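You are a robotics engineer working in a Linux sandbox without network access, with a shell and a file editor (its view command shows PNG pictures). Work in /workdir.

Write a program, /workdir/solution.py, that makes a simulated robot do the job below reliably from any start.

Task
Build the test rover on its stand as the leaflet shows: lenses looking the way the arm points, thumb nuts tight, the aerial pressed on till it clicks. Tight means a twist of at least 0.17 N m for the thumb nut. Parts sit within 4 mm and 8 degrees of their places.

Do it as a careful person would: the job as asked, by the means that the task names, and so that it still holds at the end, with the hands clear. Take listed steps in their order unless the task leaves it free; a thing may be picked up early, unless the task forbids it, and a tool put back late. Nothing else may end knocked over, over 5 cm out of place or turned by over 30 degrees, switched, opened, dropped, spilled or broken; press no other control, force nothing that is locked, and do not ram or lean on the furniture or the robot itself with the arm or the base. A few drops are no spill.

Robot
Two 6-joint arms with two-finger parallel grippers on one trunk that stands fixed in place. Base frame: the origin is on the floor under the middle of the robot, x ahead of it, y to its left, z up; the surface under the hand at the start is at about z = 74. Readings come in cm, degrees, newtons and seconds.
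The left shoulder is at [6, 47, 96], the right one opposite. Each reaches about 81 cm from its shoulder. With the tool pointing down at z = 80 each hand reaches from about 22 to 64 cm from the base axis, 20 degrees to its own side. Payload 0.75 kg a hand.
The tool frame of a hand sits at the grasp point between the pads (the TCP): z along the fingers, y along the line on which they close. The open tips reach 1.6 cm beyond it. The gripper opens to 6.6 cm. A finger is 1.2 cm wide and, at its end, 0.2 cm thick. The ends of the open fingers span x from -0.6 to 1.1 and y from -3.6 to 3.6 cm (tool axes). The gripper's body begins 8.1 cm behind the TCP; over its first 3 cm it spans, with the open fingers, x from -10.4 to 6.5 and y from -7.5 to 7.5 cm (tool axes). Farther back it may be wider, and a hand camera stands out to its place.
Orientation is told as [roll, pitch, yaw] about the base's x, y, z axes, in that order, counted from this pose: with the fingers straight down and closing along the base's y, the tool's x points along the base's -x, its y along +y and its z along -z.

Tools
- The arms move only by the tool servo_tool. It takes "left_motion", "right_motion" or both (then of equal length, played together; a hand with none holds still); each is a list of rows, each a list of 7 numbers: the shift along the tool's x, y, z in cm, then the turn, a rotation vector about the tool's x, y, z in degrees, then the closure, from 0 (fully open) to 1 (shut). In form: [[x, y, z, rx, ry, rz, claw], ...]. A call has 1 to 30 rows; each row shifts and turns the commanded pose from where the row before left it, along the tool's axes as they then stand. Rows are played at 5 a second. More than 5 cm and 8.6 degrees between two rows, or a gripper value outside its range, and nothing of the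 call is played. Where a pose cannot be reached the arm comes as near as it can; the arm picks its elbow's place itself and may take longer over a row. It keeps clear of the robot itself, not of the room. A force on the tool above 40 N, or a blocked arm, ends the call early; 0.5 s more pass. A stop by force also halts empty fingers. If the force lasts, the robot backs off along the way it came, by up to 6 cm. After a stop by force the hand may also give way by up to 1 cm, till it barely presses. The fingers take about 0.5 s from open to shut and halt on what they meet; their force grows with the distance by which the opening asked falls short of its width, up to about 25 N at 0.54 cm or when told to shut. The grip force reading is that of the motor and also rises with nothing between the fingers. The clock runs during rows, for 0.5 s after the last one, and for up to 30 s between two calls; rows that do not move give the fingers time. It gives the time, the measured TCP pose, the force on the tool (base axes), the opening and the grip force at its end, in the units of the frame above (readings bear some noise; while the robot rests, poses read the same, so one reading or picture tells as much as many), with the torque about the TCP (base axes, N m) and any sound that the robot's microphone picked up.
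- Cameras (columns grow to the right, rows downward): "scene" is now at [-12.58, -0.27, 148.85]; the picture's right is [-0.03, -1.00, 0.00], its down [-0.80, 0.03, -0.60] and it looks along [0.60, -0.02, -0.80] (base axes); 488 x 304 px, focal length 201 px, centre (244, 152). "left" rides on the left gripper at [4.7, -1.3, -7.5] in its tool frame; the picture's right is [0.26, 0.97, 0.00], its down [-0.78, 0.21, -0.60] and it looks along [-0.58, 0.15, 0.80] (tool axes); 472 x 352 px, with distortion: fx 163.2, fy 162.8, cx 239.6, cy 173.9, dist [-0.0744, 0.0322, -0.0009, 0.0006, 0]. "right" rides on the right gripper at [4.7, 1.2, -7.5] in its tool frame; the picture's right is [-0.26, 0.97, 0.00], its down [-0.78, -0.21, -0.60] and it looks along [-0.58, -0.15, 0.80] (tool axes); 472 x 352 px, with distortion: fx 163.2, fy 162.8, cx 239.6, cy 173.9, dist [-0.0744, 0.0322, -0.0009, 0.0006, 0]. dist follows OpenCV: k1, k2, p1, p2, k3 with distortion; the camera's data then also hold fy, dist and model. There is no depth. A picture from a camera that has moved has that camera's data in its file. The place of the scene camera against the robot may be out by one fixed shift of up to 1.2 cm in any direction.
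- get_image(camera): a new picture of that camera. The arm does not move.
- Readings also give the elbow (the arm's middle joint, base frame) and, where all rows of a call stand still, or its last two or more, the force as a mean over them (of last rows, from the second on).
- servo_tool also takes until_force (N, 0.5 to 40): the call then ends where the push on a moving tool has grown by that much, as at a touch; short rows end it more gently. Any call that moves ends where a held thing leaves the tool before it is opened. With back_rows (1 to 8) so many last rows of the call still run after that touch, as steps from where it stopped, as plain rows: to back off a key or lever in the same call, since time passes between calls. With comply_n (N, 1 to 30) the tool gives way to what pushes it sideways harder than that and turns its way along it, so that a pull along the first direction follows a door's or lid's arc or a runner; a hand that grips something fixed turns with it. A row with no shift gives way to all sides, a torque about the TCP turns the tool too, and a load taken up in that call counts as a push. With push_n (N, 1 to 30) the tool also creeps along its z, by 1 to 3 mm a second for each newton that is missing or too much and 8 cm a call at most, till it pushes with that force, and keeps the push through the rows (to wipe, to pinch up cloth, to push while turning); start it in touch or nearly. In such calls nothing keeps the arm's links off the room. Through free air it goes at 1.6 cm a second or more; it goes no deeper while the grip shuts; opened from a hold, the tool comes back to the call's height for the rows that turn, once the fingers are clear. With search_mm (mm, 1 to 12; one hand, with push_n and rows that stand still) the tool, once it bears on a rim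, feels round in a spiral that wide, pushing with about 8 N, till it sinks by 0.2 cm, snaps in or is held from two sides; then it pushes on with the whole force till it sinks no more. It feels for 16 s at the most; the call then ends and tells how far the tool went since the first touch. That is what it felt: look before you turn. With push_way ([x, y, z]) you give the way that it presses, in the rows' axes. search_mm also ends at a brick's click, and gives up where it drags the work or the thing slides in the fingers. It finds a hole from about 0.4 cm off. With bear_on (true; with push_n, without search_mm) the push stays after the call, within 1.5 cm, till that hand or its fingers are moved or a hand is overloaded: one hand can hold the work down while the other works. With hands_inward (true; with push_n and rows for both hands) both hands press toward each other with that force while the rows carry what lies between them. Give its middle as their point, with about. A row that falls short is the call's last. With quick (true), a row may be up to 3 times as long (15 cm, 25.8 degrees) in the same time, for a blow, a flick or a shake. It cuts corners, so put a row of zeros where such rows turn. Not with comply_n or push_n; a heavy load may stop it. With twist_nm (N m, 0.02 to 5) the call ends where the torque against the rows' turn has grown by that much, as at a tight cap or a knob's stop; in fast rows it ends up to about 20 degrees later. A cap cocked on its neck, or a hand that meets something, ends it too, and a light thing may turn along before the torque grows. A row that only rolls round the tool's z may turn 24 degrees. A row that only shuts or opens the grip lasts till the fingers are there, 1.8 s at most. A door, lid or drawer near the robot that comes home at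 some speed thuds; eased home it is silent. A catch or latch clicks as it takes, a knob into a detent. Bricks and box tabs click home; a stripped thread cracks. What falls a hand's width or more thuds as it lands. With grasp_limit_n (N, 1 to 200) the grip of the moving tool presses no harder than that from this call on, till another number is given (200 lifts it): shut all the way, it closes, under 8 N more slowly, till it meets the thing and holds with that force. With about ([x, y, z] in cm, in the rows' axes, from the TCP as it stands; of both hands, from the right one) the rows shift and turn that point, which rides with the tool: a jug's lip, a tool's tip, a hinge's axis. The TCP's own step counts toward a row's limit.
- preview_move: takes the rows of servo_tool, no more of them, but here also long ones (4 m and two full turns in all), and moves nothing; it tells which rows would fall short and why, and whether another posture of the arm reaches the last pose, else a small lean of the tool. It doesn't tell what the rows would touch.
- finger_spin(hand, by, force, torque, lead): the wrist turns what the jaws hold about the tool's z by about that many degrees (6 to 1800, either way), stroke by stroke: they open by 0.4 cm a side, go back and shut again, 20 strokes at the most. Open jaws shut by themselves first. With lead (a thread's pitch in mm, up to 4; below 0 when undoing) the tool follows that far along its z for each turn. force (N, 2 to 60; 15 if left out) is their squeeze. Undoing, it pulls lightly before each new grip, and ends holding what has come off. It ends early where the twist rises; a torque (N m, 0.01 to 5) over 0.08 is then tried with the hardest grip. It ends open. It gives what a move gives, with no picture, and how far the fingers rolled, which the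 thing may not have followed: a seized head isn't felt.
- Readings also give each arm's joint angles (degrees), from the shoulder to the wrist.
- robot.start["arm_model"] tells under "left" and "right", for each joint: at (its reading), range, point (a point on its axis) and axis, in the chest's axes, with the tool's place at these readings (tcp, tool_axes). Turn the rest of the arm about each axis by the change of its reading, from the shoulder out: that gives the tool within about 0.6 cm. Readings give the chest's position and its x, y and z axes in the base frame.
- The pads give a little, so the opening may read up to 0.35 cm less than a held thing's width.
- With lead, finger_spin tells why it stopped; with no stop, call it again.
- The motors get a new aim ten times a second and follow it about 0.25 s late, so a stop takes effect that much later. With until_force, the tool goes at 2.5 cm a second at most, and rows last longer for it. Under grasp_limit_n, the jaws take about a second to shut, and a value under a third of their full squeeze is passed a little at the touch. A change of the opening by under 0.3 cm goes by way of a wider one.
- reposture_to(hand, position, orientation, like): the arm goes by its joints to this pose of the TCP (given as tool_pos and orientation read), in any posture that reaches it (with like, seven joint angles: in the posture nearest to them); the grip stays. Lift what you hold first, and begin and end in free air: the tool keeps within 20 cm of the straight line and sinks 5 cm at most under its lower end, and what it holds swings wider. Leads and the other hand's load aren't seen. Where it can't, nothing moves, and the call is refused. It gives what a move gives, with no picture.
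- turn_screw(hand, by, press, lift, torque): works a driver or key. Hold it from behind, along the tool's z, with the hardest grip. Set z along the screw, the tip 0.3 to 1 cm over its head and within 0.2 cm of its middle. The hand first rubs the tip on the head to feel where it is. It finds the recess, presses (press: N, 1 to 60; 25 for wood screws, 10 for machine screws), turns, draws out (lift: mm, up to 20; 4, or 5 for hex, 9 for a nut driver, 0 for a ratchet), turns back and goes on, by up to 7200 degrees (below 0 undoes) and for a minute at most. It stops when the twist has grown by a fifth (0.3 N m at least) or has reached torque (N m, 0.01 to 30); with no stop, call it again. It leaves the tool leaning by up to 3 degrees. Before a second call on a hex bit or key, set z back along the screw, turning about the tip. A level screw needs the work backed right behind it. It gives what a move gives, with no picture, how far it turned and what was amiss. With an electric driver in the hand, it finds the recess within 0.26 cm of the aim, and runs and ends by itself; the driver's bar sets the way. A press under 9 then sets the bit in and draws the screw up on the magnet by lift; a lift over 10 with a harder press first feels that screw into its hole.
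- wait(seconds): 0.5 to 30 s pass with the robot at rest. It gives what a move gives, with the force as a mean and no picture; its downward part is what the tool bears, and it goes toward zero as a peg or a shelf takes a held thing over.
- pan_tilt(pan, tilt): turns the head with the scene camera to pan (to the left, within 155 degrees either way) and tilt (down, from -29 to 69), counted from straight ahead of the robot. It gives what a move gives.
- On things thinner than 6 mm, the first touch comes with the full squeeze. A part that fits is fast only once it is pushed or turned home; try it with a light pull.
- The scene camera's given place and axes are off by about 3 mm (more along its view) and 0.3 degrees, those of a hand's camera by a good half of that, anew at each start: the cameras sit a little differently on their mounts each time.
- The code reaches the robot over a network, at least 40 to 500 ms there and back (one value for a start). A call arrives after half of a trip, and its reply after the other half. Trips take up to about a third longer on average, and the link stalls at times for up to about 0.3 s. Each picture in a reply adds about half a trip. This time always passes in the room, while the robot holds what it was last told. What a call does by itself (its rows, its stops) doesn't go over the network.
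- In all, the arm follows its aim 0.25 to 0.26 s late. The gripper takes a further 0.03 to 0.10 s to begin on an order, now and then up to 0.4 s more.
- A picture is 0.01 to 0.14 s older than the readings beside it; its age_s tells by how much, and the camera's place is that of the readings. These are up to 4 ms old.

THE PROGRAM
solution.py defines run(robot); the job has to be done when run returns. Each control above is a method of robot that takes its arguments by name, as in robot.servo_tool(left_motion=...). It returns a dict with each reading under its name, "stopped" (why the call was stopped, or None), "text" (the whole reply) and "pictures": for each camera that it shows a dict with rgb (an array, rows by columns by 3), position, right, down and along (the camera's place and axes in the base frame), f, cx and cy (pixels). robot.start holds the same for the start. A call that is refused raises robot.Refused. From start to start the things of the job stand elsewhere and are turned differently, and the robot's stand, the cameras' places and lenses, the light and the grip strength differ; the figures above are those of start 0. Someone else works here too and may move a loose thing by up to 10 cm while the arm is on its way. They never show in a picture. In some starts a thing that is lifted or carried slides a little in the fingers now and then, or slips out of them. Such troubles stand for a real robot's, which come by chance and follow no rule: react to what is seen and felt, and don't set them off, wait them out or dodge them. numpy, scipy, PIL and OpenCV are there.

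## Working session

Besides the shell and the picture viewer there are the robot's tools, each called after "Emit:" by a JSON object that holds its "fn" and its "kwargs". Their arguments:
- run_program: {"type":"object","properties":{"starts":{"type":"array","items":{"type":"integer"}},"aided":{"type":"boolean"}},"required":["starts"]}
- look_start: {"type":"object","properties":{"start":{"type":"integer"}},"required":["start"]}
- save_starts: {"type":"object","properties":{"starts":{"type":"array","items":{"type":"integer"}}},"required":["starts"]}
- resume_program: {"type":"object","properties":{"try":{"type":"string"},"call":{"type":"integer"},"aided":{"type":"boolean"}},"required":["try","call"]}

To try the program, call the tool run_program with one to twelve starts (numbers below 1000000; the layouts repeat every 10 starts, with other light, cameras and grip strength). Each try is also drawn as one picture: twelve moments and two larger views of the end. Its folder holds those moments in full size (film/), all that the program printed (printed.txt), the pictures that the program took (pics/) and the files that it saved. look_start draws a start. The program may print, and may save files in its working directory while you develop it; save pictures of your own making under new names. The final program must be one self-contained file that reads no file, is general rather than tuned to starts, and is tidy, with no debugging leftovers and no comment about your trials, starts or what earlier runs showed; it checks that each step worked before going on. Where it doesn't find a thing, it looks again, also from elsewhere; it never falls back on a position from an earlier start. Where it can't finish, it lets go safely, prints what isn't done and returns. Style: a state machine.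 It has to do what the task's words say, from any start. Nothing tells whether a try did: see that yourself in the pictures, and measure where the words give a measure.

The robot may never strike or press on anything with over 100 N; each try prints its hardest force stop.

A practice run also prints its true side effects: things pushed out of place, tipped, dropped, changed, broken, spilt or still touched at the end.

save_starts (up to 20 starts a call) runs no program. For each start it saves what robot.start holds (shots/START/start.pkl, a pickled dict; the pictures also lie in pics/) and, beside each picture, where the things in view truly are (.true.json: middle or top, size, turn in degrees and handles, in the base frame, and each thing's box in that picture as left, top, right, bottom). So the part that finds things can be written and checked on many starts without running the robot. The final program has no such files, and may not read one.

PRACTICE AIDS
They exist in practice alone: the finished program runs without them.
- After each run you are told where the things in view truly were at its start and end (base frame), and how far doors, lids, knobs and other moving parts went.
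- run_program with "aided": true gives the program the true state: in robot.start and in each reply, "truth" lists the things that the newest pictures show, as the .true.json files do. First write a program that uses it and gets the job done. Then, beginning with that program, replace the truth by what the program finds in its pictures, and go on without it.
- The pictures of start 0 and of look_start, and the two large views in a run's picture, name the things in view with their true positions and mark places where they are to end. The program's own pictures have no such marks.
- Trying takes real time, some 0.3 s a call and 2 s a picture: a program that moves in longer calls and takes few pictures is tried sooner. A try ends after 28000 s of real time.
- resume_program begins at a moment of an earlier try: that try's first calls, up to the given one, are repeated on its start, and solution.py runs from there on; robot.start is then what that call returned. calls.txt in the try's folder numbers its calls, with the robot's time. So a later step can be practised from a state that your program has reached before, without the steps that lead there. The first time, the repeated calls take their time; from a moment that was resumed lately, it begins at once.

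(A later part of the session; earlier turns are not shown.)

```bash
cd /workdir; cat src/80_build.py
```

```text
# ---------------------------------------------------------------- the state machine

NUDGED = spread((0.3, 0.3, 0.7), (0.1, 0.1, 0.02))
NUT_OPENING, RAKE_STROKE = 4.2, 7
MOST_TROUBLES = 7
# What a part is taken for.
FIT, ASIDE, RAKE = range(3)


class Builder:
    """Each state is a method that does one step and gives the next state."""

    def __init__(self, robot):
        self.robot, self.world, self.mover, self.scout = robot, None, None, None
        self.job = self.part = self.route = self.stranded = None
        self.purpose, self.troubles, self.toppling = FIT, Counter(), []

    def run(self, state):
        while state:
            try:
                state = state()
            except (Trouble, ValueError, self.robot.Refused):
                DEV_TROUBLE(__import__("sys").exc_info()[1])  # DEV
                self.troubles[self.task] += 1
                excess = self.troubles[self.task] - MOST_TROUBLES
                state = self.recover if excess < 5 else self.let_go if excess < 8 else self.report

    # ---- bookkeeping

    @property
    def task(self):
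        """What a trouble counts against."""
        return self.part if self.part and self.purpose != FIT else self.job

    def route_to_seat(self, part, job, regrips=3):
        return Planner(self.world, part, shift(z=job.kind.proud) @ self.world.seat(job) @ job.kind.twins).route(regrips)

    def route_aside(self, part):
        """The way to a free holder or, failing that, to a place on the mat where it can be taken again."""
        ghosts = [self.world.ghost(job) for job in self.world.open_jobs()]
        found = [Planner(self.world, part, vacant(self.world, part, part.kind.homes), ghosts).route(0)]
        for room, regrips in ((3.5, 0), (2, 0), (1, 0), (1.5, 3)):
            if found[-1][0] > 20:
                found.append(Planner(self.world, part, resting_poses(self.world, part, room, ghosts), ghosts).route(regrips))
        return min(found, key=lambda way: way[0])

    def route_to_rake(self):
        starts = rake_line(self.world, self.stranded)
        planner = Planner(self.world, self.part, starts @ MAST.twins)
        planner.costs[1:] += Planner(self.world, self.part, starts @ shift(RAKE_STROKE) @ MAST.twins).costs[1:] / 2
        return planner.route()

    def first_of(self, parts, jobs):
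        """Shares out parts among jobs. The hardest goes first, while the easy seats can still serve as holders."""
        costs = np.array([[min(self.route_to_seat(part, job, 0)[0], 20) if part.kind is job.kind else 999
                           for job in jobs] for part in parts])
        blocks = np.array([[clearance([self.world.ghost(job)], carry(part.pose, part.shape.edges), 0, 2) < 1.5
                            for job in jobs] for part in parts])
        hindered = blocks.sum(0) > blocks

        def urgency(pair):
            part, job = parts[pair[0]], jobs[pair[1]]
            far = norm(self.world.seat(job)[:3, 3] - part.centre) / 10 + self.world.seat(job)[0, 3] / 5
            balancing = part.kind is LEG and part.pose[2, 2] > 0.98 and part.pose[2, 3] < 7.8
            return (costs[pair] < 999, -(part.moves // 3), not hindered[pair], blocks[pair[0]].any(), balancing,
                    costs[pair] + far - 5 * self.troubles[job] - 8 * part.moves)

        row, column = max(zip(*linear_sum_assignment(costs + 30 * hindered * blocks.any(1)[:, None])), key=urgency)
        return parts[row], jobs[column]

    def begin(self, part, purpose):
        self.part, self.purpose = part, purpose
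        part.moves += 1
        return self.plan if part.kind.at_home(part.pose) and part.moves == 1 else self.inspect

    # ---- states

    def survey(self):
        picture, fixed = self.robot.start["pictures"]["scene"], World([]).fixed
        for pan in (0, -20, 20, None):
            base = find_bench(picture, fixed)
            if base is not None:
                break
            if pan is None:
                print("Not done: the stand was not found, so nothing is built.")
                return None
            self.robot.pan_tilt(pan=pan, tilt=48)
            picture = self.robot.get_image(camera="scene")["pictures"]["scene"]
        self.world = World([Arm(side, self.robot.start, base) for side in ("left", "right")], base)
        self.mover = Mover(self.robot, self.world)
        self.scout = Scout(self.mover)
        for arm in self.world.arms:
            self.mover.look(arm)
        for _ in range(2):
            if any(map(self.world.lacks, Scout.BY_SIZE)):
                self.scout.sweep()
                self.scout.follow_up()
        self.toppling = unsteady(self.world)
        return self.begin(self.toppling.pop(0), ASIDE) if self.toppling else self.choose

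    def choose(self):
        """Takes a job of the first open step, after clearing away what would hinder it."""
        self.part = None
        jobs = [job for step in self.world.open_steps()[:1] for job in step if self.troubles[job] < MOST_TROUBLES]
        if (not jobs or jobs[0].kind is DECK) and not all(part.reviewed for part in self.world.fitted):
            return self.review
        if not jobs:
            return self.finish
        for part in self.world.fitted:
            if part.job in jobs:
                self.part, self.job = part, part.job
                return self.tighten
        self.job = jobs[0]
        self.scout.follow_up()
        for part in sorted(self.world.loose, key=lambda part: part.moves):
            if part.moves < 4 and in_the_way(self.world, part):
                return self.begin(part, ASIDE)
        parts = [part for part in self.world.loose if any(part.kind is job.kind for job in jobs)]
        if not parts:
            return self.search
        part, self.job = self.first_of(parts, jobs)
        return self.begin(part, FIT)

    def search(self):
        self.scout.sweep()
        self.troubles[self.job] += 2
        return self.choose

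    def inspect(self):
        if not self.scout.inspect(self.part):
            raise Trouble("the part is not where it was")
        return self.plan

    def plan(self):
        part, held = self.part, self.world.holder(self.part)
        if self.purpose == FIT and not held and part.kind is not WHIP and self.world.sits(part, self.job):
            part.job = self.job
            return self.choose
        if self.purpose == RAKE:
            _, self.route = self.route_to_rake()
        else:
            _, self.route = self.route_to_seat(part, self.job) if self.purpose == FIT else self.route_aside(part)
        if part.kind is NUT and not held and part.centre[0] > 6 and abs(part.centre[1]) < 14 and part.pushes < 8:
            for mast in self.world.loose if part.shunned or not self.route else ():
                if mast.kind is MAST:
                    self.stranded, part.shunned = part, []
                    return self.begin(mast, RAKE)
        if not self.route:
            if held and self.purpose == RAKE:
                self.purpose = ASIDE
            raise Trouble("no way to bring it there")
        if not held:
            return self.pick
        last = (self.fit, self.set_down, self.rake)[self.purpose]
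        return {AIR: self.hand_over, REST: self.set_down, SEAT: last}[self.route[0].station.role]

    def pick(self):
        arm = self.route[0].arm
        self.mover.park(self.world.other(arm))
        self.take(self.route[0])
        self.mover.slide(arm, shift(z=lift_for(self.world, self.part, self.part.pose)) @ arm.tool)
        self.watch(arm)
        while self.toppling:
            self.scout.inspect(self.toppling.pop())
        return self.plan

    def hand_over(self):
        (giver, _, _, station), stage = self.route[:2]
        self.mover.park(stage.arm)
        self.mover.travel(giver, giver.solve(station.pose @ giver.grip))
        self.watch(giver)
        self.take(stage)
        self.mover.open(giver, giver.width + PLAY + 0.3)
        self.mover.slide(giver, giver.tool @ shift(z=-STAND_OFF))
        self.mover.park(giver)
        self.watch(stage.arm)
        return self.plan

    def set_down(self):
        arm, _, _, station = self.route[0]
        if station.role == REST:
            self.part.shunned.append(arm.grip)
            self.troubles[self.task] += 0.4
        self.lower(arm, station.pose)
        if self.release(arm) < 0.55:
            self.part.misses = 2
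        return self.choose if station.role == SEAT else self.inspect if self.part.misses else self.plan

    def rake(self):
        """Pushes a nut that no hand can get at along the back of the stand, with the foot of the mast."""
        (arm, _, _, station), nut, mover = self.route[0], self.stranded, self.mover
        way = rake_line(self.world, nut)[:3, 0]
        mover.park(self.world.other(arm))
        mover.travel(arm, arm.solve(shift(z=7) @ station.pose @ arm.grip))
        if not nut.pushes:
            self.post_lookout(arm)
        for height in (2.5, 0):
            self.watch(arm)
            mover.park(self.world.other(arm))
            mover.slide(arm, shift(z=height + 0.5) @ station.pose @ arm.grip)
        mover.approach(arm, [station.pose @ arm.grip] * 2)
        mover.slide(arm, shift(*RAKE_STROKE * way) @ station.pose @ arm.grip, 0.12)
        mover.slide(arm, shift(*8 * EZ - way) @ arm.tool)
        nut.pose, nut.pushes = shift(*(RAKE_STROKE - 1) * way) @ nut.pose, nut.pushes + 1
        if not self.scout.inspect(nut) or nut.pushes >= 8 or pick_cost(self.world, nut, nut.pose) < 9:
            self.purpose = ASIDE
        return self.plan

    def fit(self):
        self.lower(self.route[0].arm, self.route[0].station.pose)
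        return self.click if self.part.kind is WHIP else self.check

    def click(self):
        """Presses the aerial on, harder and harder, till it clicks."""
        for _ in range(7):
            self.mover.press(self.world.holder(self.part), self.part.centre, 3)
            if self.mover.clicked:
                self.part.fast = True
                return self.check
        raise Trouble("it does not click")

    def check(self):
        self.part.job, self.part.reviewed = self.job, self.part.kind in (DECK, NUT)
        if self.release(self.world.holder(self.part)) < 0.55 or not self.world.sits(self.part, self.job):
            self.verify(self.part)
        return self.choose

    def review(self):
        """Looks over what is fitted, before the deck covers it and at the end."""
        parts, views = [part for part in self.world.fitted if not part.reviewed], []
        for part in parts:
            self.world.loosen([part], spread(1, 0.08))
        for y in (7, -7):
            views += self.scout.view(np.array([0, y, 9]), 24, views)
        for part in parts:
            self.job, part.reviewed = part.job, True
            if part.kind is WHIP and not self.mover.clicked:
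                part.job, part.fast = None, False
            elif part.misses or not self.world.sits(part, part.job):
                self.verify(part)
        return self.choose

    def tighten(self):
        """Screws the nut down, stroke by stroke, till it holds against more than the twist that counts as tight."""
        nut, mover = self.part, self.mover
        arm, grips = widest_swing(self.world, nut, NUT_OPENING)
        mover.park(self.world.other(arm))
        mover.open(arm, NUT_OPENING)
        mover.travel(arm, arm.solve(shift(*nut.pose[:3, 3] + 2 * EZ) @ grips[0]))
        if self.look(arm) < 0.5:
            self.verify(nut)
            raise Trouble("the nut was not seen")
        turned, stalls = 0, 0
        while stalls < 3 and turned < 3100:
            angle, stalled = self.stroke(arm, grips, (0, 1 / 3, 2 / 3)[stalls], 1, 0.21)
            turned, stalls = turned + angle, (stalls + 1 if angle < 60 else 1) if stalled else 0
        nut.fast = stalls == 3 or any(self.stroke(arm, grips, 0.5, 0.5, 0.17)[1] for _ in range(4))
        mover.slide(arm, shift(z=2) @ arm.tool @ shift(z=-3))
        self.world.loosen([nut], spread(0, (0, 0, 0.4)))
        self.world.loosen(self.world.fitted, NUDGED)
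        mover.look(arm)
        DEV_SAY("  NUT at", (nut.pose - self.world.seat(self.job))[:3, 3], turned, stalls, nut.fast)  # DEV
        if not nut.fast:
            raise Trouble("the nut does not get tight")
        return self.choose

    def recover(self):
        """Gets the hands clear, and goes on with what they still hold."""
        holder = self.world.holder(self.part)
        if holder and holder.width < max(self.part.kind.thinnest - 0.35, 0.03):
            holder.part, holder, self.part.misses = None, None, 2
        for arm in sorted(self.world.arms, key=lambda arm: arm is holder):
            self.mover.withdraw(arm)
        self.world.loosen(self.world.fitted, NUDGED)
        self.world.loosen([self.world.stand] + self.world.fitted, SHOVED / 10)
        if not holder:
            return self.choose
        if self.troubles[self.task] >= MOST_TROUBLES:
            self.purpose = ASIDE
        self.watch(holder)
        return self.plan

    def let_go(self):
        """Lets a part that can be brought nowhere down till it rests."""
        arm = self.world.holder(self.part)
        if arm:
            Descent(self.mover, arm, shift(z=-30) @ self.part.pose).sink(0, 0.3)
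            self.release(arm)
        return self.finish

    def finish(self):
        for arm in self.world.arms:
            self.mover.park(arm)
        return self.report

    def report(self):
        for name, count in Counter(job.kind.name for step in self.world.open_steps() for job in step).items():
            print(f"Not done: {count} x {name}")

    # ---- handling

    def opening(self, tool, width):
        """The widest opening for which there is room on the way to a grip."""
        widths = np.minimum(width + np.array([PLAY, 1.7, 2.4, 3.4]), WIDE_OPEN)
        tools = tool @ frame(position=np.outer((0, -1.5, -3, -STAND_OFF), EZ))
        gaps = hand_gaps(self.world.obstacles(), tools[:, None], widths, 0.8).min(0)
        return widths[gaps > gaps.max() - 0.05][-1]

    def backing(self, *contours):
        """How well pictures bear out the part's pose."""
        backings, counts = zip((0.6, 8), *(contour.backing(self.part) if contour else (0, 99) for contour in contours))
        return np.average(backings, weights=np.minimum(counts, 80))

    def look(self, arm):
        return self.backing(self.mover.look(arm))

    def post_lookout(self, arm):
        """Brings the other hand to where its camera sees the held part from another side."""
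        for distance in (16, 19, 23, 28):
            if self.scout.face(self.part.pose[:3, 3], distance, [arm.frames(arm.joints)[2][:3, 3]], [self.world.other(arm)]):
                break

    def watch(self, arm, pushed=False):
        """Looks at what the hand holds, which may have slid or swung in the fingers. A lookout looks too."""
        before, eyes = arm.grip, [eye for eye in (arm, self.world.other(arm)) if eye is arm or not eye.parked]
        self.world.loosen([self.part], arm.slack(4 if pushed else 1.5, 0.25))
        seen = [contour for contour in map(self.mover.look, eyes) if contour and contour.backing(self.part)[1] > 10]
        if seen and self.backing(*seen) < 0.68 and self.scout.find_in_hand(arm, seen):
            self.world.restart(self.part, arm.slack())
            seen = list(map(self.mover.look, eyes))
        self.part.proven |= self.backing(*seen) > 0.75
        if angle_between(before, arm.grip) > 12:
            raise Trouble("it has turned in the fingers")

    def take(self, stage):
        arm, part, mover = stage.arm, self.part, self.mover
        giver = self.world.holder(part)
        mover.open(arm, stage.width + 1.5 if giver else self.opening(part.pose @ stage.grip, stage.width))
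        mover.travel(arm, arm.solve(part.pose @ stage.grip @ shift(z=-STAND_OFF)))
        part.shunned.append(stage.grip)
        for backs in ((4.2, 2.8), (1.7, 0.7, 0)):
            self.world.loosen([part], NUDGED)
            if self.look(arm) < 0.5:
                raise Trouble("the part is not where it was")
            mover.approach(arm, [part.pose @ stage.grip @ shift(z=-back) for back in backs])
        mover.send(arm, [arm.aim] * 5, np.r_[np.linspace(arm.claw, claw_for(stage.width - 0.4), 4)[1:], 1, 1])
        if not max(stage.width - 0.6, 0.03) < arm.width < stage.width + 0.3:
            raise Trouble("the grip missed")
        part.shunned.pop()
        if giver:
            giver.part = None
        off = twist_between(np.eye(4), inverse(part.pose @ stage.grip) @ arm.tool, np.zeros(3))
        arm.part, arm.grip = part, stage.grip @ screw(off * (0, 1, 0, 1, 0, 1))
        self.world.restart(part, arm.slack())

    def lower(self, arm, pose):
        """Brings the held part over a place and down into it, feeling for the hole where it meets the rim."""
        mover, way = self.mover, Descent(self.mover, arm, pose)
        mover.park(self.world.other(arm))
        lift = lift_for(self.world, self.part, way.target)
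        hovers = arm.solve(np.array([way.tool_at(height) for height in (max(lift, way.depth + 3), lift)]))
        mover.travel(arm, hovers[int(np.isinf(strain(hovers[0])))])
        self.watch(arm)
        if way.height > way.depth + 3.5:
            mover.slide(arm, way.tool_at(way.depth + 2.8))
        mover.approach(arm, [way.tool_at(way.depth + height) for height in (HOVER, 1.6)])
        if way.depth:
            self.post_lookout(arm)
        self.watch(arm)
        for attempt in range(12):
            way.sink(way.depth - 0.6, way.give if way.depth else 0.3)
            if not way.depth and way.height < 0.4 + 0.4 * attempt:
                return
            self.world.loosen(self.world.fitted, NUDGED / 4)
            self.watch(arm, way.lag > 0.15)
            if way.height < way.depth - 0.35 and self.push_home(way):
                return
            way.missed()
        self.part.shunned.append(arm.grip)
        raise Trouble("it does not go in")

    def push_home(self, way):
        """Takes a part that has entered its hole to the bottom, shaking it where it binds. Tells whether it is there."""
        for _ in range(3):
            way.sink(-0.3, way.give + 0.15)
            if way.height > 0.15:
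                self.mover.wiggle(way.arm)
            self.world.loosen(self.world.fitted, NUDGED)
            self.watch(way.arm, True)
            if not 0.22 < way.height < way.depth - 0.3:
                break
            way.ease(shift(z=way.height) @ way.target @ way.arm.grip)
        return way.height < min(way.depth - 0.3, 0.4)

    def release(self, arm):
        """Lets go and draws back. Gives how well a picture bears out that the part has stayed."""
        part, mover = self.part, self.mover
        arm.part = None
        self.world.restart(part, spread(2, 0.15))
        self.world.loosen(self.world.fitted, NUDGED)
        mover.relax(arm)
        mover.park(self.world.other(arm))
        mover.open(arm, self.opening(arm.tool, arm.width + 0.2))
        back = straight(arm, arm.tool, arm.tool @ shift(z=-STAND_OFF))
        if self.world.room(arm, back[2:], 1).min() > -0.05:
            mover.trace(arm, [back], 0.3)
        else:
            mover.withdraw(arm)
        return self.look(arm)

    def verify(self, part):
        """Looks at a fitted part from two sides, and then afresh, before it counts as loose again."""
        self.world.loosen([part], spread(2, 0.15))
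        views, part.misses = [], 1
        for distance in (21, 23):
            views += self.scout.view(part.centre, distance, views)
        if (part.misses or not self.world.sits(part, part.job)) and not (self.scout.inspect(part) and self.world.sits(part, part.job)):
            part.job, part.fast = None, not part.kind.proud
            raise Trouble("it does not sit")

    def stroke(self, arm, grips, share, pace, twist):
        """Grips the nut so far into the swing and turns it on. Gives the angle, and whether the twist stopped it."""
        mover, tools = self.mover, shift(*self.world.seat(self.job)[:3, 3] + 0.4 * EZ) @ grips
        first = int(share * len(grips))
        back = np.linspace(angle_between(grips, arm.tool).argmin(), first, 12).round().astype(int)
        over = arm.solve(shift(z=1.8) @ tools[back])
        mover.trace(arm, [np.array([arm.joints, over[0]]), over], (0.5, 2.5), quick=True)
        mover.approach(arm, [shift(z=height) @ tools[first] for height in (0.8, 0)])
        mover.open(arm, 0)
        if abs(arm.width - NUT.holds[0].width) > 0.5:
            raise Trouble("the grip missed")
        try:
            mover.trace(arm, [arm.solve(tools[first:])], pace, twist_nm=twist)
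            stalled = False
        except Stopped:
            stalled = True
        angle = 6 * (angle_between(grips, arm.tool).argmin() - first)
        DEV_SAY("  stroke", first, angle, len(grips), stalled, (arm.tool - tools[first + angle // 6])[:3, 3], arm.width, mover.reply[arm.side + "_moment"], (mover.reply["stopped"] or "")[10:90])  # DEV
        mover.open(arm, NUT_OPENING)
        return angle, stalled


def run(robot):
    builder = Builder(robot)
    builder.run(builder.survey)
DEV_TROUBLE = DEV_SAY = print  # DEV
```

```bash
cd /workdir; cat src/70_plan.py src/55_parts.py
```

```text
# ---------------------------------------------------------------- planning

STAND_OFF, HOVER = 6, 2.2
HERE, SEAT, REST, AIR = range(4)
Station = namedtuple("Station", "role pose cost")
# One hand takes the part with this grip and opening, and brings it to the station.
Stage = namedtuple("Stage", "arm grip width station")


class Trouble(Exception):
    """A step did not work."""


def lift_for(world, part, pose):
    """How far a part has to go up from a pose till it is clear of all else."""
    heights = np.arange(max(part.kind.depth + HOVER, 3), 9)
    points = carry(frame(position=np.outer(heights, EZ)) @ pose, part.shape.hull)
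    return heights[(clearance(world.obstacles(part), points, 0, 1.5) - 0.1 * heights).argmax()]


def hand_gaps(bodies, tools, widths, enough=1):
    centres = hand_balls(0)[:, :3] + np.multiply.outer(widths, (hand_balls(1) - hand_balls(0))[:, :3])
    return clearance(bodies, carry(tools, centres), hand_balls(0)[:, 3], enough)


def crowding(gaps, least=0.05):
    return np.where(gaps > least, 4 * np.clip(1 - gaps, 0, 1) ** 3, np.inf)


def resting_poses(world, part, least, ghosts=(), lying=False):
    """Poses in which a part can be left on the mat with at least this much room round it."""
    shape, poses, (beds, chances) = part.shape, [], part.shape.beds
    bed = np.eye(4) if part.kind.stands and not lying else beds[(beds[:, 2, :3] @ part.pose[2, :3] + 2 * chances).argmax()]
    beds = turn(EZ, np.arange(0, 360 / len(part.kind.twins) if bed[2, 2] == 1 else 360, 45)) @ shift(*-carry(bed, shape.middle)[:2]) @ bed
    bodies = world.obstacles(part)[1:] + list(ghosts)
    for y, bed in itertools.product(range(-42, 43, 6), beds):
        spots = frame(position=[(x, y + d, 0) for x in range(-20, 10 if abs(y) > 26 else 3, 2) for d in (-2, 0, 2)]) @ bed
        points = carry(spots, shape.hull)
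        room = clearance(bodies, np.concatenate([points, points + 3 * EZ], 1), 0, 5)
        room = np.minimum(room, 3 * np.minimum(points[..., :2] - MAT_SPAN[0], MAT_SPAN[1] - points[..., :2]).min((1, 2)))
        if room.max() > least:
            poses.append(spots[room.argmax()])
    return poses


def vacant(world, part, poses):
    """Those of the poses that no other loose part is near."""
    others = [other for other in world.loose if other is not part]
    return [twin for pose in poses if clearance(others, carry(pose, part.shape.edges), 0, 1) > 0.5
            for twin in pose @ part.kind.twins]


class Planner:
    """Finds the cheapest way for a part to one of its seats, by way of other grips where need be.

    Between two grips the part stands on the mat or goes from hand to hand. Costs are first
    guessed from reach alone; those along the best way are then worked out, till it stays the best.
    """

    def __init__(self, world, part, seats=(), ghosts=()):
        self.world, self.part, self.holder = world, part, world.holder(part)
        self.bodies, self.ghosts, self.seats = world.obstacles(part), list(ghosts), len(seats)
        self.grips, self.widths, self.grip_costs = part.kind.grips
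        for grip in part.shunned:
            unlike = angle_between(self.grips, grip) / 30 + norm(self.grips[:, :3, 3] - grip[:3, 3], axis=1) / 3
            self.grip_costs = self.grip_costs + 4 * np.exp(-unlike ** 2)
        if self.holder:
            self.grips = np.concatenate([self.grips, [self.holder.grip]])
            self.widths, self.grip_costs = np.r_[self.widths, self.holder.width], np.r_[self.grip_costs, np.inf]
        self.stations, self.costs = [], np.zeros((0, 2, len(self.grips)), np.float32)
        self.checked, self.paired = set(), set()
        self.add([Station(HERE, part.pose, 0)] + [Station(SEAT, seat, 0) for seat in seats])

    def add(self, stations):
        self.stations += stations
        guesses = [[self.guess(arm, station) for arm in self.world.arms] for station in stations]
        self.costs = np.concatenate([self.costs, np.float32(guesses)])

    def guess(self, arm, station):
        tools, costs = station.pose @ self.grips, np.full(len(self.grips), np.inf)
        if station.role == AIR:
            fitting = tools[:, :3, 2] @ unit((self.world.other(arm).root - arm.root)[:3, 3]) > 0.45
            costs[fitting] = 0
        else:
            sight = unit(tools[:, :3, :3] @ arm.mount[:3, 3])[:, 2]
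            fitting = (tools[:, 2, 2] < 0.1) & (sight > 0)
            costs[fitting] = (2 * (1 - sight ** 2) + 2 * (1 + tools[:, 2, 2]) + abs(tools[:, 2, 1]))[fitting]
        costs[fitting] += strain(arm.solve(tools[fitting]))
        return costs

    def check(self, index):
        """Works out the costs at a station, with the ways in and out and what stands round it."""
        station = self.stations[index]
        bodies = self.bodies + (self.ghosts if station.role == SEAT or not self.seats else [])
        lift = 0 if station.role == AIR else lift_for(self.world, self.part, station.pose)
        for arm, costs in zip(self.world.arms, self.costs[index]):
            live = np.flatnonzero(np.isfinite(costs))
            tools, gaps = station.pose @ self.grips[live], np.ones(len(live))
            held = np.isinf(self.grip_costs[live])
            least, joints = np.where(held, -0.3, 0.05), arm.solve(tools)
            for back, up, play in ((0, 0, 0), (0, 0, 1), (STAND_OFF, 0, 1), (0, 1, 0), (2, 0, 1), (4, 0, 1), (0, 0.5, 0)):
                now = np.flatnonzero((gaps > least) & np.isfinite(costs[live]))
                moved = shift(z=up * lift) @ tools[now] @ shift(z=-back)
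                openings = np.minimum(self.widths[live[now]] + play * PLAY, WIDE_OPEN)
                gaps[now] = np.minimum(gaps[now], hand_gaps(bodies, moved, openings))
                there = arm.solve(moved)
                swing = abs(there - joints[now]).max(1)
                costs[live[now]] += 0.26 * strain(there) + np.where(swing < 50, 0, np.inf)
            costs[live] += crowding(gaps, least)
        self.checked.add(index)

    @cached_property
    def pairs(self):
        """The costs of two grips at once."""
        points, ways = np.float32(self.grips[:, :3, 3]), np.float32(self.grips[:, :3, 2])
        facing = ways @ ways.T
        return np.where((cdist(points, points) > 2.5) & (facing < 0.3), 1 + facing, np.float32(np.inf))

    def pair(self, giver):
        own = hand_balls(self.widths[giver] + PLAY)
        for taker in np.flatnonzero(np.isfinite(self.pairs[giver])):
            other = hand_balls(self.widths[taker] + PLAY)
            gaps = cdist(carry(self.grips[giver], own[:, :3]), carry(self.grips[taker], other[:, :3]))
            self.pairs[giver, taker] += crowding((gaps - own[:, 3:] - other[:, 3]).min() / 2.5, 0.3)
        self.paired.add(giver)

    def stopovers(self):
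        shape, bodies = self.part.shape, self.bodies
        kind = self.part.kind
        seats = [self.world.seat(job) for job in self.world.open_steps()[0] if job.kind is kind]
        rests = (resting_poses(self.world, self.part, 1.5) if kind.stands
                 else vacant(self.world, self.part, kind.homes + (seats if len(seats) > 1 else [])))
        stations = [Station(REST, pose, 5) for pose in rests]
        if self.part.pose[2, 2] < 0.7:
            stations += [Station(REST, pose, 7) for pose in resting_poses(self.world, self.part, 2.5, lying=True)]
        if kind is NUT:
            return stations
        middle = (self.world.arms[0].root + self.world.arms[1].root)[:3, 3] / 2
        for ahead, height, yaw in ((30, 15, 0), (34, 16, 45), (38, 20, 22), (32, 23, 67)):
            for rotation in Rotation.create_group("O").as_matrix():
                pose = (shift(middle[0] + ahead, middle[1], height) @ turn(EZ, yaw) @ turn(EY, yaw / 2)
                        @ frame(rotation) @ shift(*-shape.middle))
                if clearance(bodies, carry(pose, shape.hull), 0, 3) > 2.5:
                    stations.append(Station(AIR, pose, 8 + height / 10))
        return stations

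    def regrip(self, held):
        """From the costs of holding the part, those after a regrip, and where each comes from."""
        arrive, found = self.costs + held, []
        spots = np.unique(np.round(carry(self.grips, 0.7 * EZ) / 3), axis=0, return_inverse=True)[1]
        for index, station in enumerate(self.stations):
            if station.role == REST:
                found.append((index, *np.unravel_index(arrive[index].argmin(), held.shape)))
            for side in (0, 1) if station.role == AIR else ():
                live = np.flatnonzero(np.isfinite(arrive[index, side]))
                live = live[np.argsort(arrive[index, side, live])]
                found += [(index, side, grip) for grip in live[np.sort(np.unique(spots[live], return_index=True)[1])[:4]]]
        after, origins = np.full_like(held, np.inf), np.zeros(held.shape + (3,), int)
        for index, side, grip in found:
            costs = self.costs[index] + (arrive[index, side, grip] + self.stations[index].cost)
            if self.stations[index].role == AIR:
                costs[side], costs[1 - side] = np.inf, costs[1 - side] + self.pairs[grip]
            better = costs < after
            after[better], origins[better] = costs[better], (index, side, grip)
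        return after + np.float32(self.grip_costs), origins

    def cheapest(self, regrips):
        """The cost of the best way with so many regrips, and its stations, arms and grips."""
        while True:
            held, trail = self.costs[0] + np.float32(self.grip_costs), []
            if self.holder:
                held[:], held[self.world.arms.index(self.holder), -1] = np.inf, 0
            for _ in range(regrips):
                held, origins = self.regrip(held)
                trail.append(origins)
            totals = self.costs[1:1 + self.seats] + held
            if np.isinf(totals).all():
                return np.inf, []
            way = [np.add(np.unravel_index(totals.argmin(), totals.shape), (1, 0, 0))]
            for origins in reversed(trail):
                way.insert(0, origins[tuple(way[0][1:])])
            stations = {index for index, _, _ in way} - self.checked
            givers = {grip for index, _, grip in way if self.stations[index].role == AIR} - self.paired
            if not stations and not givers:
                return totals.min(), way
            for index in stations:
                self.check(index)
            for giver in givers:
                self.pair(giver)

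    def route(self, most=3):
        """The cost and the stages of the best way."""
        best = np.inf, []
        if not self.holder:
            self.check(0)
        for regrips in range(most + 1):
            if regrips == 1:
                self.add(self.stopovers())
            best = min(best, self.cheapest(regrips), key=lambda found: found[0])
            if best[0] < 15 * (regrips + 1):
                break
        return best[0], [Stage(self.world.arms[side], self.grips[grip], self.widths[grip], self.stations[index])
                         for index, side, grip in best[1]]


def pick_cost(world, part, pose):
    """The cost of taking a part from a pose when its turn has come."""
    ghosts, planner = world.ghosts_before(part.kind), Planner(world, Part(part.kind, pose))
    gone = [other for other in world.loose if any(other.kind is ghost.kind for ghost in ghosts)]
    planner.bodies = world.obstacles(part, *gone) + ghosts
    planner.check(0)
    return (planner.costs[0] + planner.grip_costs).min()


def in_the_way(world, part):
    """Whether a loose part would hinder the steps before its own, or be shut in by them."""
    gap = clearance(world.ghosts_before(part.kind), carry(part.pose, part.shape.edges), 0, 6)
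    return gap < 0.6 or gap < 6 and pick_cost(world, part, part.pose) > 11


def unsteady(world):
    """The legs that balance on the mat. A touch on it topples them; the one nearest its edge comes first."""
    legs = [part for part in world.loose if part.kind is LEG and part.pose[2, 2] > 0.98 and part.pose[2, 3] > 7
            and not LEG.at_home(part.pose)]
    return sorted(legs, key=lambda leg: min(MAT_SPAN[1] - (leg.centre[0], abs(leg.centre[1]))))


def rake_line(world, nut):
    """A frame just behind a nut at the back of the stand. Its x leads to the nearest place that a hand gets at."""
    x, y, z = nut.centre
    places = [(np.clip(x, 9.5, 10) if z > 0.5 else x, y + side * far) for far in range(4, 32, 3) for side in SIDES]
    to_x, to_y = next((place for place in places if abs(place[1]) < 24
                       and pick_cost(world, nut, shift(place[0] - x, place[1] - y) @ nut.pose) < 8), (10, -22))
    return shift(x, y, max(z - 0.3, 0.3)) @ turn(EZ, np.degrees(np.arctan2(to_y - y, to_x - x))) @ shift(-2.8)


def free_path(world, arm, goal):
    """Joint angles by way of which an arm gets to the goal without touching anything."""
    def shortfall(stops):
        joints = np.vstack([np.linspace(a, b, 3 + int((abs(b - a) / (1.5, 1.5, 2, 4, 4, 8)).sum()))
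                            for a, b in zip(stops, stops[1:])])
        gaps = world.room(arm, joints, 2.5)
        gone = np.r_[0, norm(np.diff(arm.balls(joints, True)[0], axis=0), axis=2).mean(1).cumsum()]
        return (np.minimum(np.minimum(gaps[0] + 0.2 * gone, gaps[-1] + 0.2 * (gone[-1] - gone)), 2.5) - gaps).max()

    start, up = arm.joints, np.array([0, -1, -0.3, 0, 0, 0])
    ways = [[start, goal]] + [[start, start + a * up, goal + b * up, goal] for a, b in sorted(
        itertools.product((3, 7, 12, 20), repeat=2), key=sum)]
    ways += [[start] + [np.clip(end + RANDOM.uniform(0, 15) * up + RANDOM.normal(0, (5, 4, 8, 10, 12, 10)),
                                LOWEST, HIGHEST) for end in (start, goal)] + [goal] for _ in range(60)]
    shortfalls = []
    for way in ways:
        shortfalls.append(shortfall(way))
        if shortfalls[-1] < 0.3:
            break
    if min(shortfalls) > 1.8:
        raise Trouble("no free path")
    return ways[np.argmin(shortfalls)][1:]


def vantage(world, arm, point, distance, before=()):
    """Joint angles from which the hand's camera has a clear sight of a point, away from places before.

    The other arm is taken to make room, unless it holds something, which it may lower.
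    """
    directions = unit(EZ + RANDOM.normal(0, (0.4, 0.4, 0), (120, 3)) * RANDOM.choice((1, 3), (120, 1)))
    eyes, rays = point + distance * directions, point + directions[:, None] * np.c_[3:int(distance)]
    other = world.other(arm)
    postures = [other.joints, other.solve(shift(z=-3.5) @ other.tool)] if other.part else [PARKED]
    others, sizes = other.balls(postures[0])
    hidden = ((clearance(world.obstacles(arm.part, other.part), rays, 0, 1) < 0.5)
              | [(cdist(ray, others) - sizes).min() < 1 for ray in rays])
    costs = 9 * hidden + sum(7 * np.exp(-norm(eyes - eye, axis=1) / 14) for eye in before) + 5 * (1 - directions[:, 2])
    cameras = np.array([shift(*eye) @ inverse(upright(direction)) for eye, direction in zip(eyes, directions)])
    tools = cameras[:, None] @ turn(EZ, range(0, 360, 20)) @ turn(EX, 158) @ inverse(arm.mount)
    joints = arm.solve(tools)
    costs = (costs[:, None] + strain(joints) + abs(joints - arm.joints).max(-1) / 60 + 3 * tools[..., 0, 1] ** 2
             + np.where((tools[..., 2, 3] > 0.55 * distance) & (strain(joints) < 3), 0, np.inf)).ravel()
    margin = 2.5 if arm.part else 2.8 + (WIDE_OPEN - arm.width) / 2
    for goal in joints.reshape(-1, 6)[np.argsort(costs)[:np.isfinite(costs).sum()]]:
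        if all(world.room(arm, goal[None], 7, joints)[0] > margin for joints in postures):
            return goal
    return None


def widest_swing(world, nut, opening):
    """The arm, and its tool's poses about the nut, for the best clockwise stroke round the nut's axis."""
    found = []
    for arm, tilt in itertools.product(world.arms, range(-60, 61, 10)):
        height = -0.1 + 0.85 * np.cos(np.radians(tilt)) + 0.7 * abs(np.sin(np.radians(tilt)))
        grips = shift(z=height) @ turn(EZ, -np.arange(0, 720, 6)) @ turn(EY, 180 + tilt) @ PAD @ shift(z=-0.8)
        tools = shift(*nut.pose[:3, 3]) @ grips
        joints = arm.solve(tools)
        good = ((strain(joints) < 4) & (abs(np.gradient(joints, axis=0)).max(1) < 16)
                & (hand_gaps(world.obstacles(nut), shift(z=0.2) @ tools, opening) > 0.25))
        ends = np.flatnonzero(np.diff(np.r_[0, good, 0])).reshape(-1, 2)
        found += [(min(last - first, 40) - abs(tilt) / 8, arm, grips[first:last][:46]) for first, last in ends]
    merit, arm, grips = max(found, key=lambda swing: swing[0], default=(0, None, ()))
    if len(grips) < 5:
        raise Trouble("no room to turn the nut")
    return arm, grips


# ---------------------------------------------------------------- the parts and the leaflet's steps

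# A place where two fingers can hold a part: its middle, the line of closing, its width and a cost.
Hold = namedtuple("Hold", "point line width cost")
PAD = shift(-0.3, 0, 0)
PLAY = 1.1
# The cost of a hold with the very tips, for where there is no room for any other.
LAST_RESORT = 5.5


def across(line, width, points, cost=0):
    return [Hold(np.array(point, float), line, width, cost) for point in points]


def around(width, points, cost=0, step=15, slant=0):
    lines = (turn(EZ, np.arange(0, 360 if slant else 180, step)) @ turn(EY, slant))[:, :3, 0]
    return [hold for line in lines for hold in across(line, width, points, cost)]


class Kind:
    """A kind of part: how it can be held, the turn that leaves it the same, and how deep it goes in.

    It may stand safely on the mat, have holders, or stay proud of its place till it is driven home.
    """

    def __init__(self, name, solids, holds, same_after, depth, stands=False, homes=(), proud=0):
        self.name, self.shape, self.holds = name, Shape(solids), holds
        self.twins, self.round = turn(EZ, np.arange(0, 360, same_after)), same_after < 90
        self.thinnest = min(hold.width for hold in holds)
        self.depth, self.stands, self.homes, self.proud = depth, stands, list(homes), proud

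    def at_home(self, pose):
        return any(norm((home - pose)[:3, 3]) < 0.5 and pose[2, 2] > 0.99 for home in self.homes)

    @cached_property
    def grips(self):
        """Poses of the tool in the part's frame, with the widths and costs of these grips."""
        poses, widths, costs, alone = [], [], [], [Body(self.name, self.shape, np.eye(4))]

        def touches(tools, width):
            balls = hand_balls(width)
            return clearance(alone, carry(tools, balls[:, :3]), balls[:, 3] * 1.1, 0.5) < 0.05

        for hold, (depth, cost) in itertools.product(self.holds, ((0.2, 0), (0.7, 0.5), (1.2, 1.5))):
            if hold.cost == LAST_RESORT and depth < 1:
                continue
            tilts = np.arange(0, 360, 7.5 if len(self.holds) <= 12 or hold.cost in (0, LAST_RESORT) else 15)
            closing = frame(position=hold.point) @ inverse(upright(hold.line)) @ turn(EX, (90, -90))
            tools = (closing[:, None] @ turn(EY, tilts) @ PAD @ shift(z=-depth)).reshape(-1, 4, 4)
            tools = tools[~touches(tools, hold.width + 0.4)]
            errors = frame(position=[(0.45, 0, 0.2), (-0.35, 0, 0.2)])[:, None]
            tight = touches(tools @ errors, hold.width + 0.4).any(0) | touches(tools, hold.width + PLAY + 0.4)
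            poses += list(tools)
            widths += [hold.width] * len(tools)
            costs += list(hold.cost + cost + 3 * tight)
        return np.array(poses), np.array(widths), np.array(costs, float)


class Part(Body):
    def __init__(self, kind, pose):
        super().__init__(kind.name, kind.shape, pose)
        self.kind, self.job, self.fast, self.shunned = kind, None, not kind.proud, []
        self.misses = self.moves = self.pushes = 0
        self.proven = self.reviewed = False


CHASSIS = Kind("chassis", chassis_model(),
               across(EY, 0.3, [(x, y * 4.85, 3.3) for x in (-2.6, 2.6) for y in SIDES])
               + across(EX, 0.3, [(x * 9.85, y * 2.7, 3.3) for x in SIDES for y in SIDES], 4), 360, 1.1, True)
LEG = Kind("wheel leg", leg_model(),
           around(2.15, [(0, -3.9, 1.1)]) + across(EZ, 2.7, [(0, -4.1, 0.5)], 2)
           + across(EY, 2.7, [(1.6 * x, -3.9, 1.6 * z - 4.8) for x, z, _ in turn(EZ, range(0, 360, 45))[:, :3, 0]], 3),
           360, 2.0, homes=[shift(4 + 0.8 * x, y, 8.27) @ turn(EZ, 90 * x) for x in SIDES for y in (24, 32, 40)])
BATTERY = Kind("battery", battery_model(),
               across(EY, 3.6, [(0, 0, 1.9)]) + across(EY, 3.6, [(x * 1.9, 0, 2.3) for x in (-1, 0, 1)], 1.5)
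               + across(EZ, 2.9, [(x * 1.9, 0, 1.43) for x in (-1, 0, 1)], 2), 180, 0.7, True)
COMPUTER = Kind("computer", computer_model(),
                across(EY, 4.2, [(0, 0, 1.5)]) + across(EX, 5.2, [(0, 0, 1.5)], 1)
                + across(EY, 4.2, [(x * 1.5, 0, 1.9) for x in (-1, 0, 1)], 1.5) + across(EX, 5.2, [(0, 0, 1.9)], 2)
                + across(EZ, 2.9, [(0, 0, 1.43)], 2), 180, 0.7, True)
CORER = Kind("coring arm", arm_model(),
             around(1.8, [(0, -2.1, 1.2)]) + around(1.8, [(0, -6, 1)], 3, 30)
             + across(EZ, 2.85, [(0, -2.1, 0.83)], 1) + across(EX, 1.3, [(0, -0.3, 0.3)], 4)
             + across(EZ, 0.93, [(0, -4.07, 1.28)], 1) + across(EY, 0.96, [(0, 0, -1.45)], 2)
             + across(EZ, 2.44, [(0, 0, -0.69)], 4), 360, 1.9,
             homes=shift(-17, -14, 3.14) @ turn(EZ, range(0, 360, 90)))
DECK = Kind("deck", deck_model(),
            across(EX, 2.65, [(0, 0, 1.4)]) + across(EY, 2.3, [(0, 0, 1.4)])
            + across(EZ, 0.35, [(x * 3.6, y * 5.7, 0.19) for x in SIDES for y in SIDES], 6), 360, 1.9, True)
NUT = Kind("thumb nut", nut_model(), around(2.45, [(0, 0, 1.2)]) + around(2.45, [(0, 0, 1.45)], 2)
           + around(2.5, [(0, 0, 1.45)], LAST_RESORT, slant=15) + across(EZ, 1.8, [(0, 0, 0.9)], 5),
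           30, 0.95, True, proud=0.46)
WING = Kind("solar wing", wing_model(),
            across(EX, 3, [(0, 0, 0.9)]) + across(EY, 2.1, [(0, 0, 1.1)], 1)
            + across(EZ, 0.2, [(x * 5.1, y, 0.36) for x in SIDES for y in (-2.3, -4)] + [(0, -6, 0.36)], 5),
            360, 1.4,
            homes=[shift(0.38 * x - 5.3, y, 1.65) @ turn(EZ, 90 * x) for x in SIDES for y in (-24.5, -39)])
MAST = Kind("mast", mast_model(),
            around(1.4, [(0, 0, 4.6)], 0, 30) + around(1.4, [(0, 0, 8.4)], 1, 30)
            + around(1.8, [(0, 0, 10.1)], 3, 45), 90, 1.6, homes=[shift(-17, 16)])
WHIP = Kind("red aerial", whip_model(),
            around(1.55, [(0, 0, 1.1)]) + around(0.4, [(0, 0, 4.5)], 6, 30), 30, 0.65, homes=[shift(-17, -8)], proud=0.25)
DISH = Kind("dish", dish_model(), around(1.35, [(0, 0, 2.5)]) + around(5, [(0, 0, 4.3)], 2, 30), 30, 1.3,
            homes=[shift(-17, -1)])
HEAD = Kind("camera head", head_model(),
            across(EX, 2.8, [(0, 0, 2.7)], 1) + across(EY, 5.4, [(0, 0, 2.3)])
            + across(EX, 3.6, [(0.4, y * 1.7, 2.3) for y in SIDES], 2)
            + across(EZ, 2, [(0, y * 2, 2.26) for y in SIDES], 3), 360, 1.2, True)

# A part's place: the kind of part that it goes onto (none for the stand), and its pose on that.
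Job = namedtuple("Job", "kind onto x y z yaw")
LEAFLET = [
    [Job(CHASSIS, None, *STAND_AT, 4.5, -90)],
    [Job(LEG, CHASSIS, x, y * 5.53, 3.88, 90 + 90 * y) for x in (-7.8, 0, 7.8) for y in SIDES],
    [Job(BATTERY, CHASSIS, -4, 0, 0.4, 0), Job(COMPUTER, CHASSIS, 3.8, 0, 0.4, 0)],
    [Job(CORER, CHASSIS, 10.53, 0, 3.88, 90)],
    [Job(DECK, CHASSIS, 0, 0, 4.49, 0)],
    [Job(NUT, CHASSIS, x * 8.6, 0, 4.87, 0) for x in SIDES],
    [Job(WING, DECK, 0, y * 5.38, 1.78, 90 + 90 * y) for y in SIDES],
    [Job(MAST, DECK, 5, -3, 0.4, 0), Job(WHIP, DECK, -4.5, -3.4, 0.4, 0), Job(DISH, DECK, -4.5, 3.02, 0.4, 0)],
    [Job(HEAD, MAST, 0, 0, 10.4, 0)]]
```

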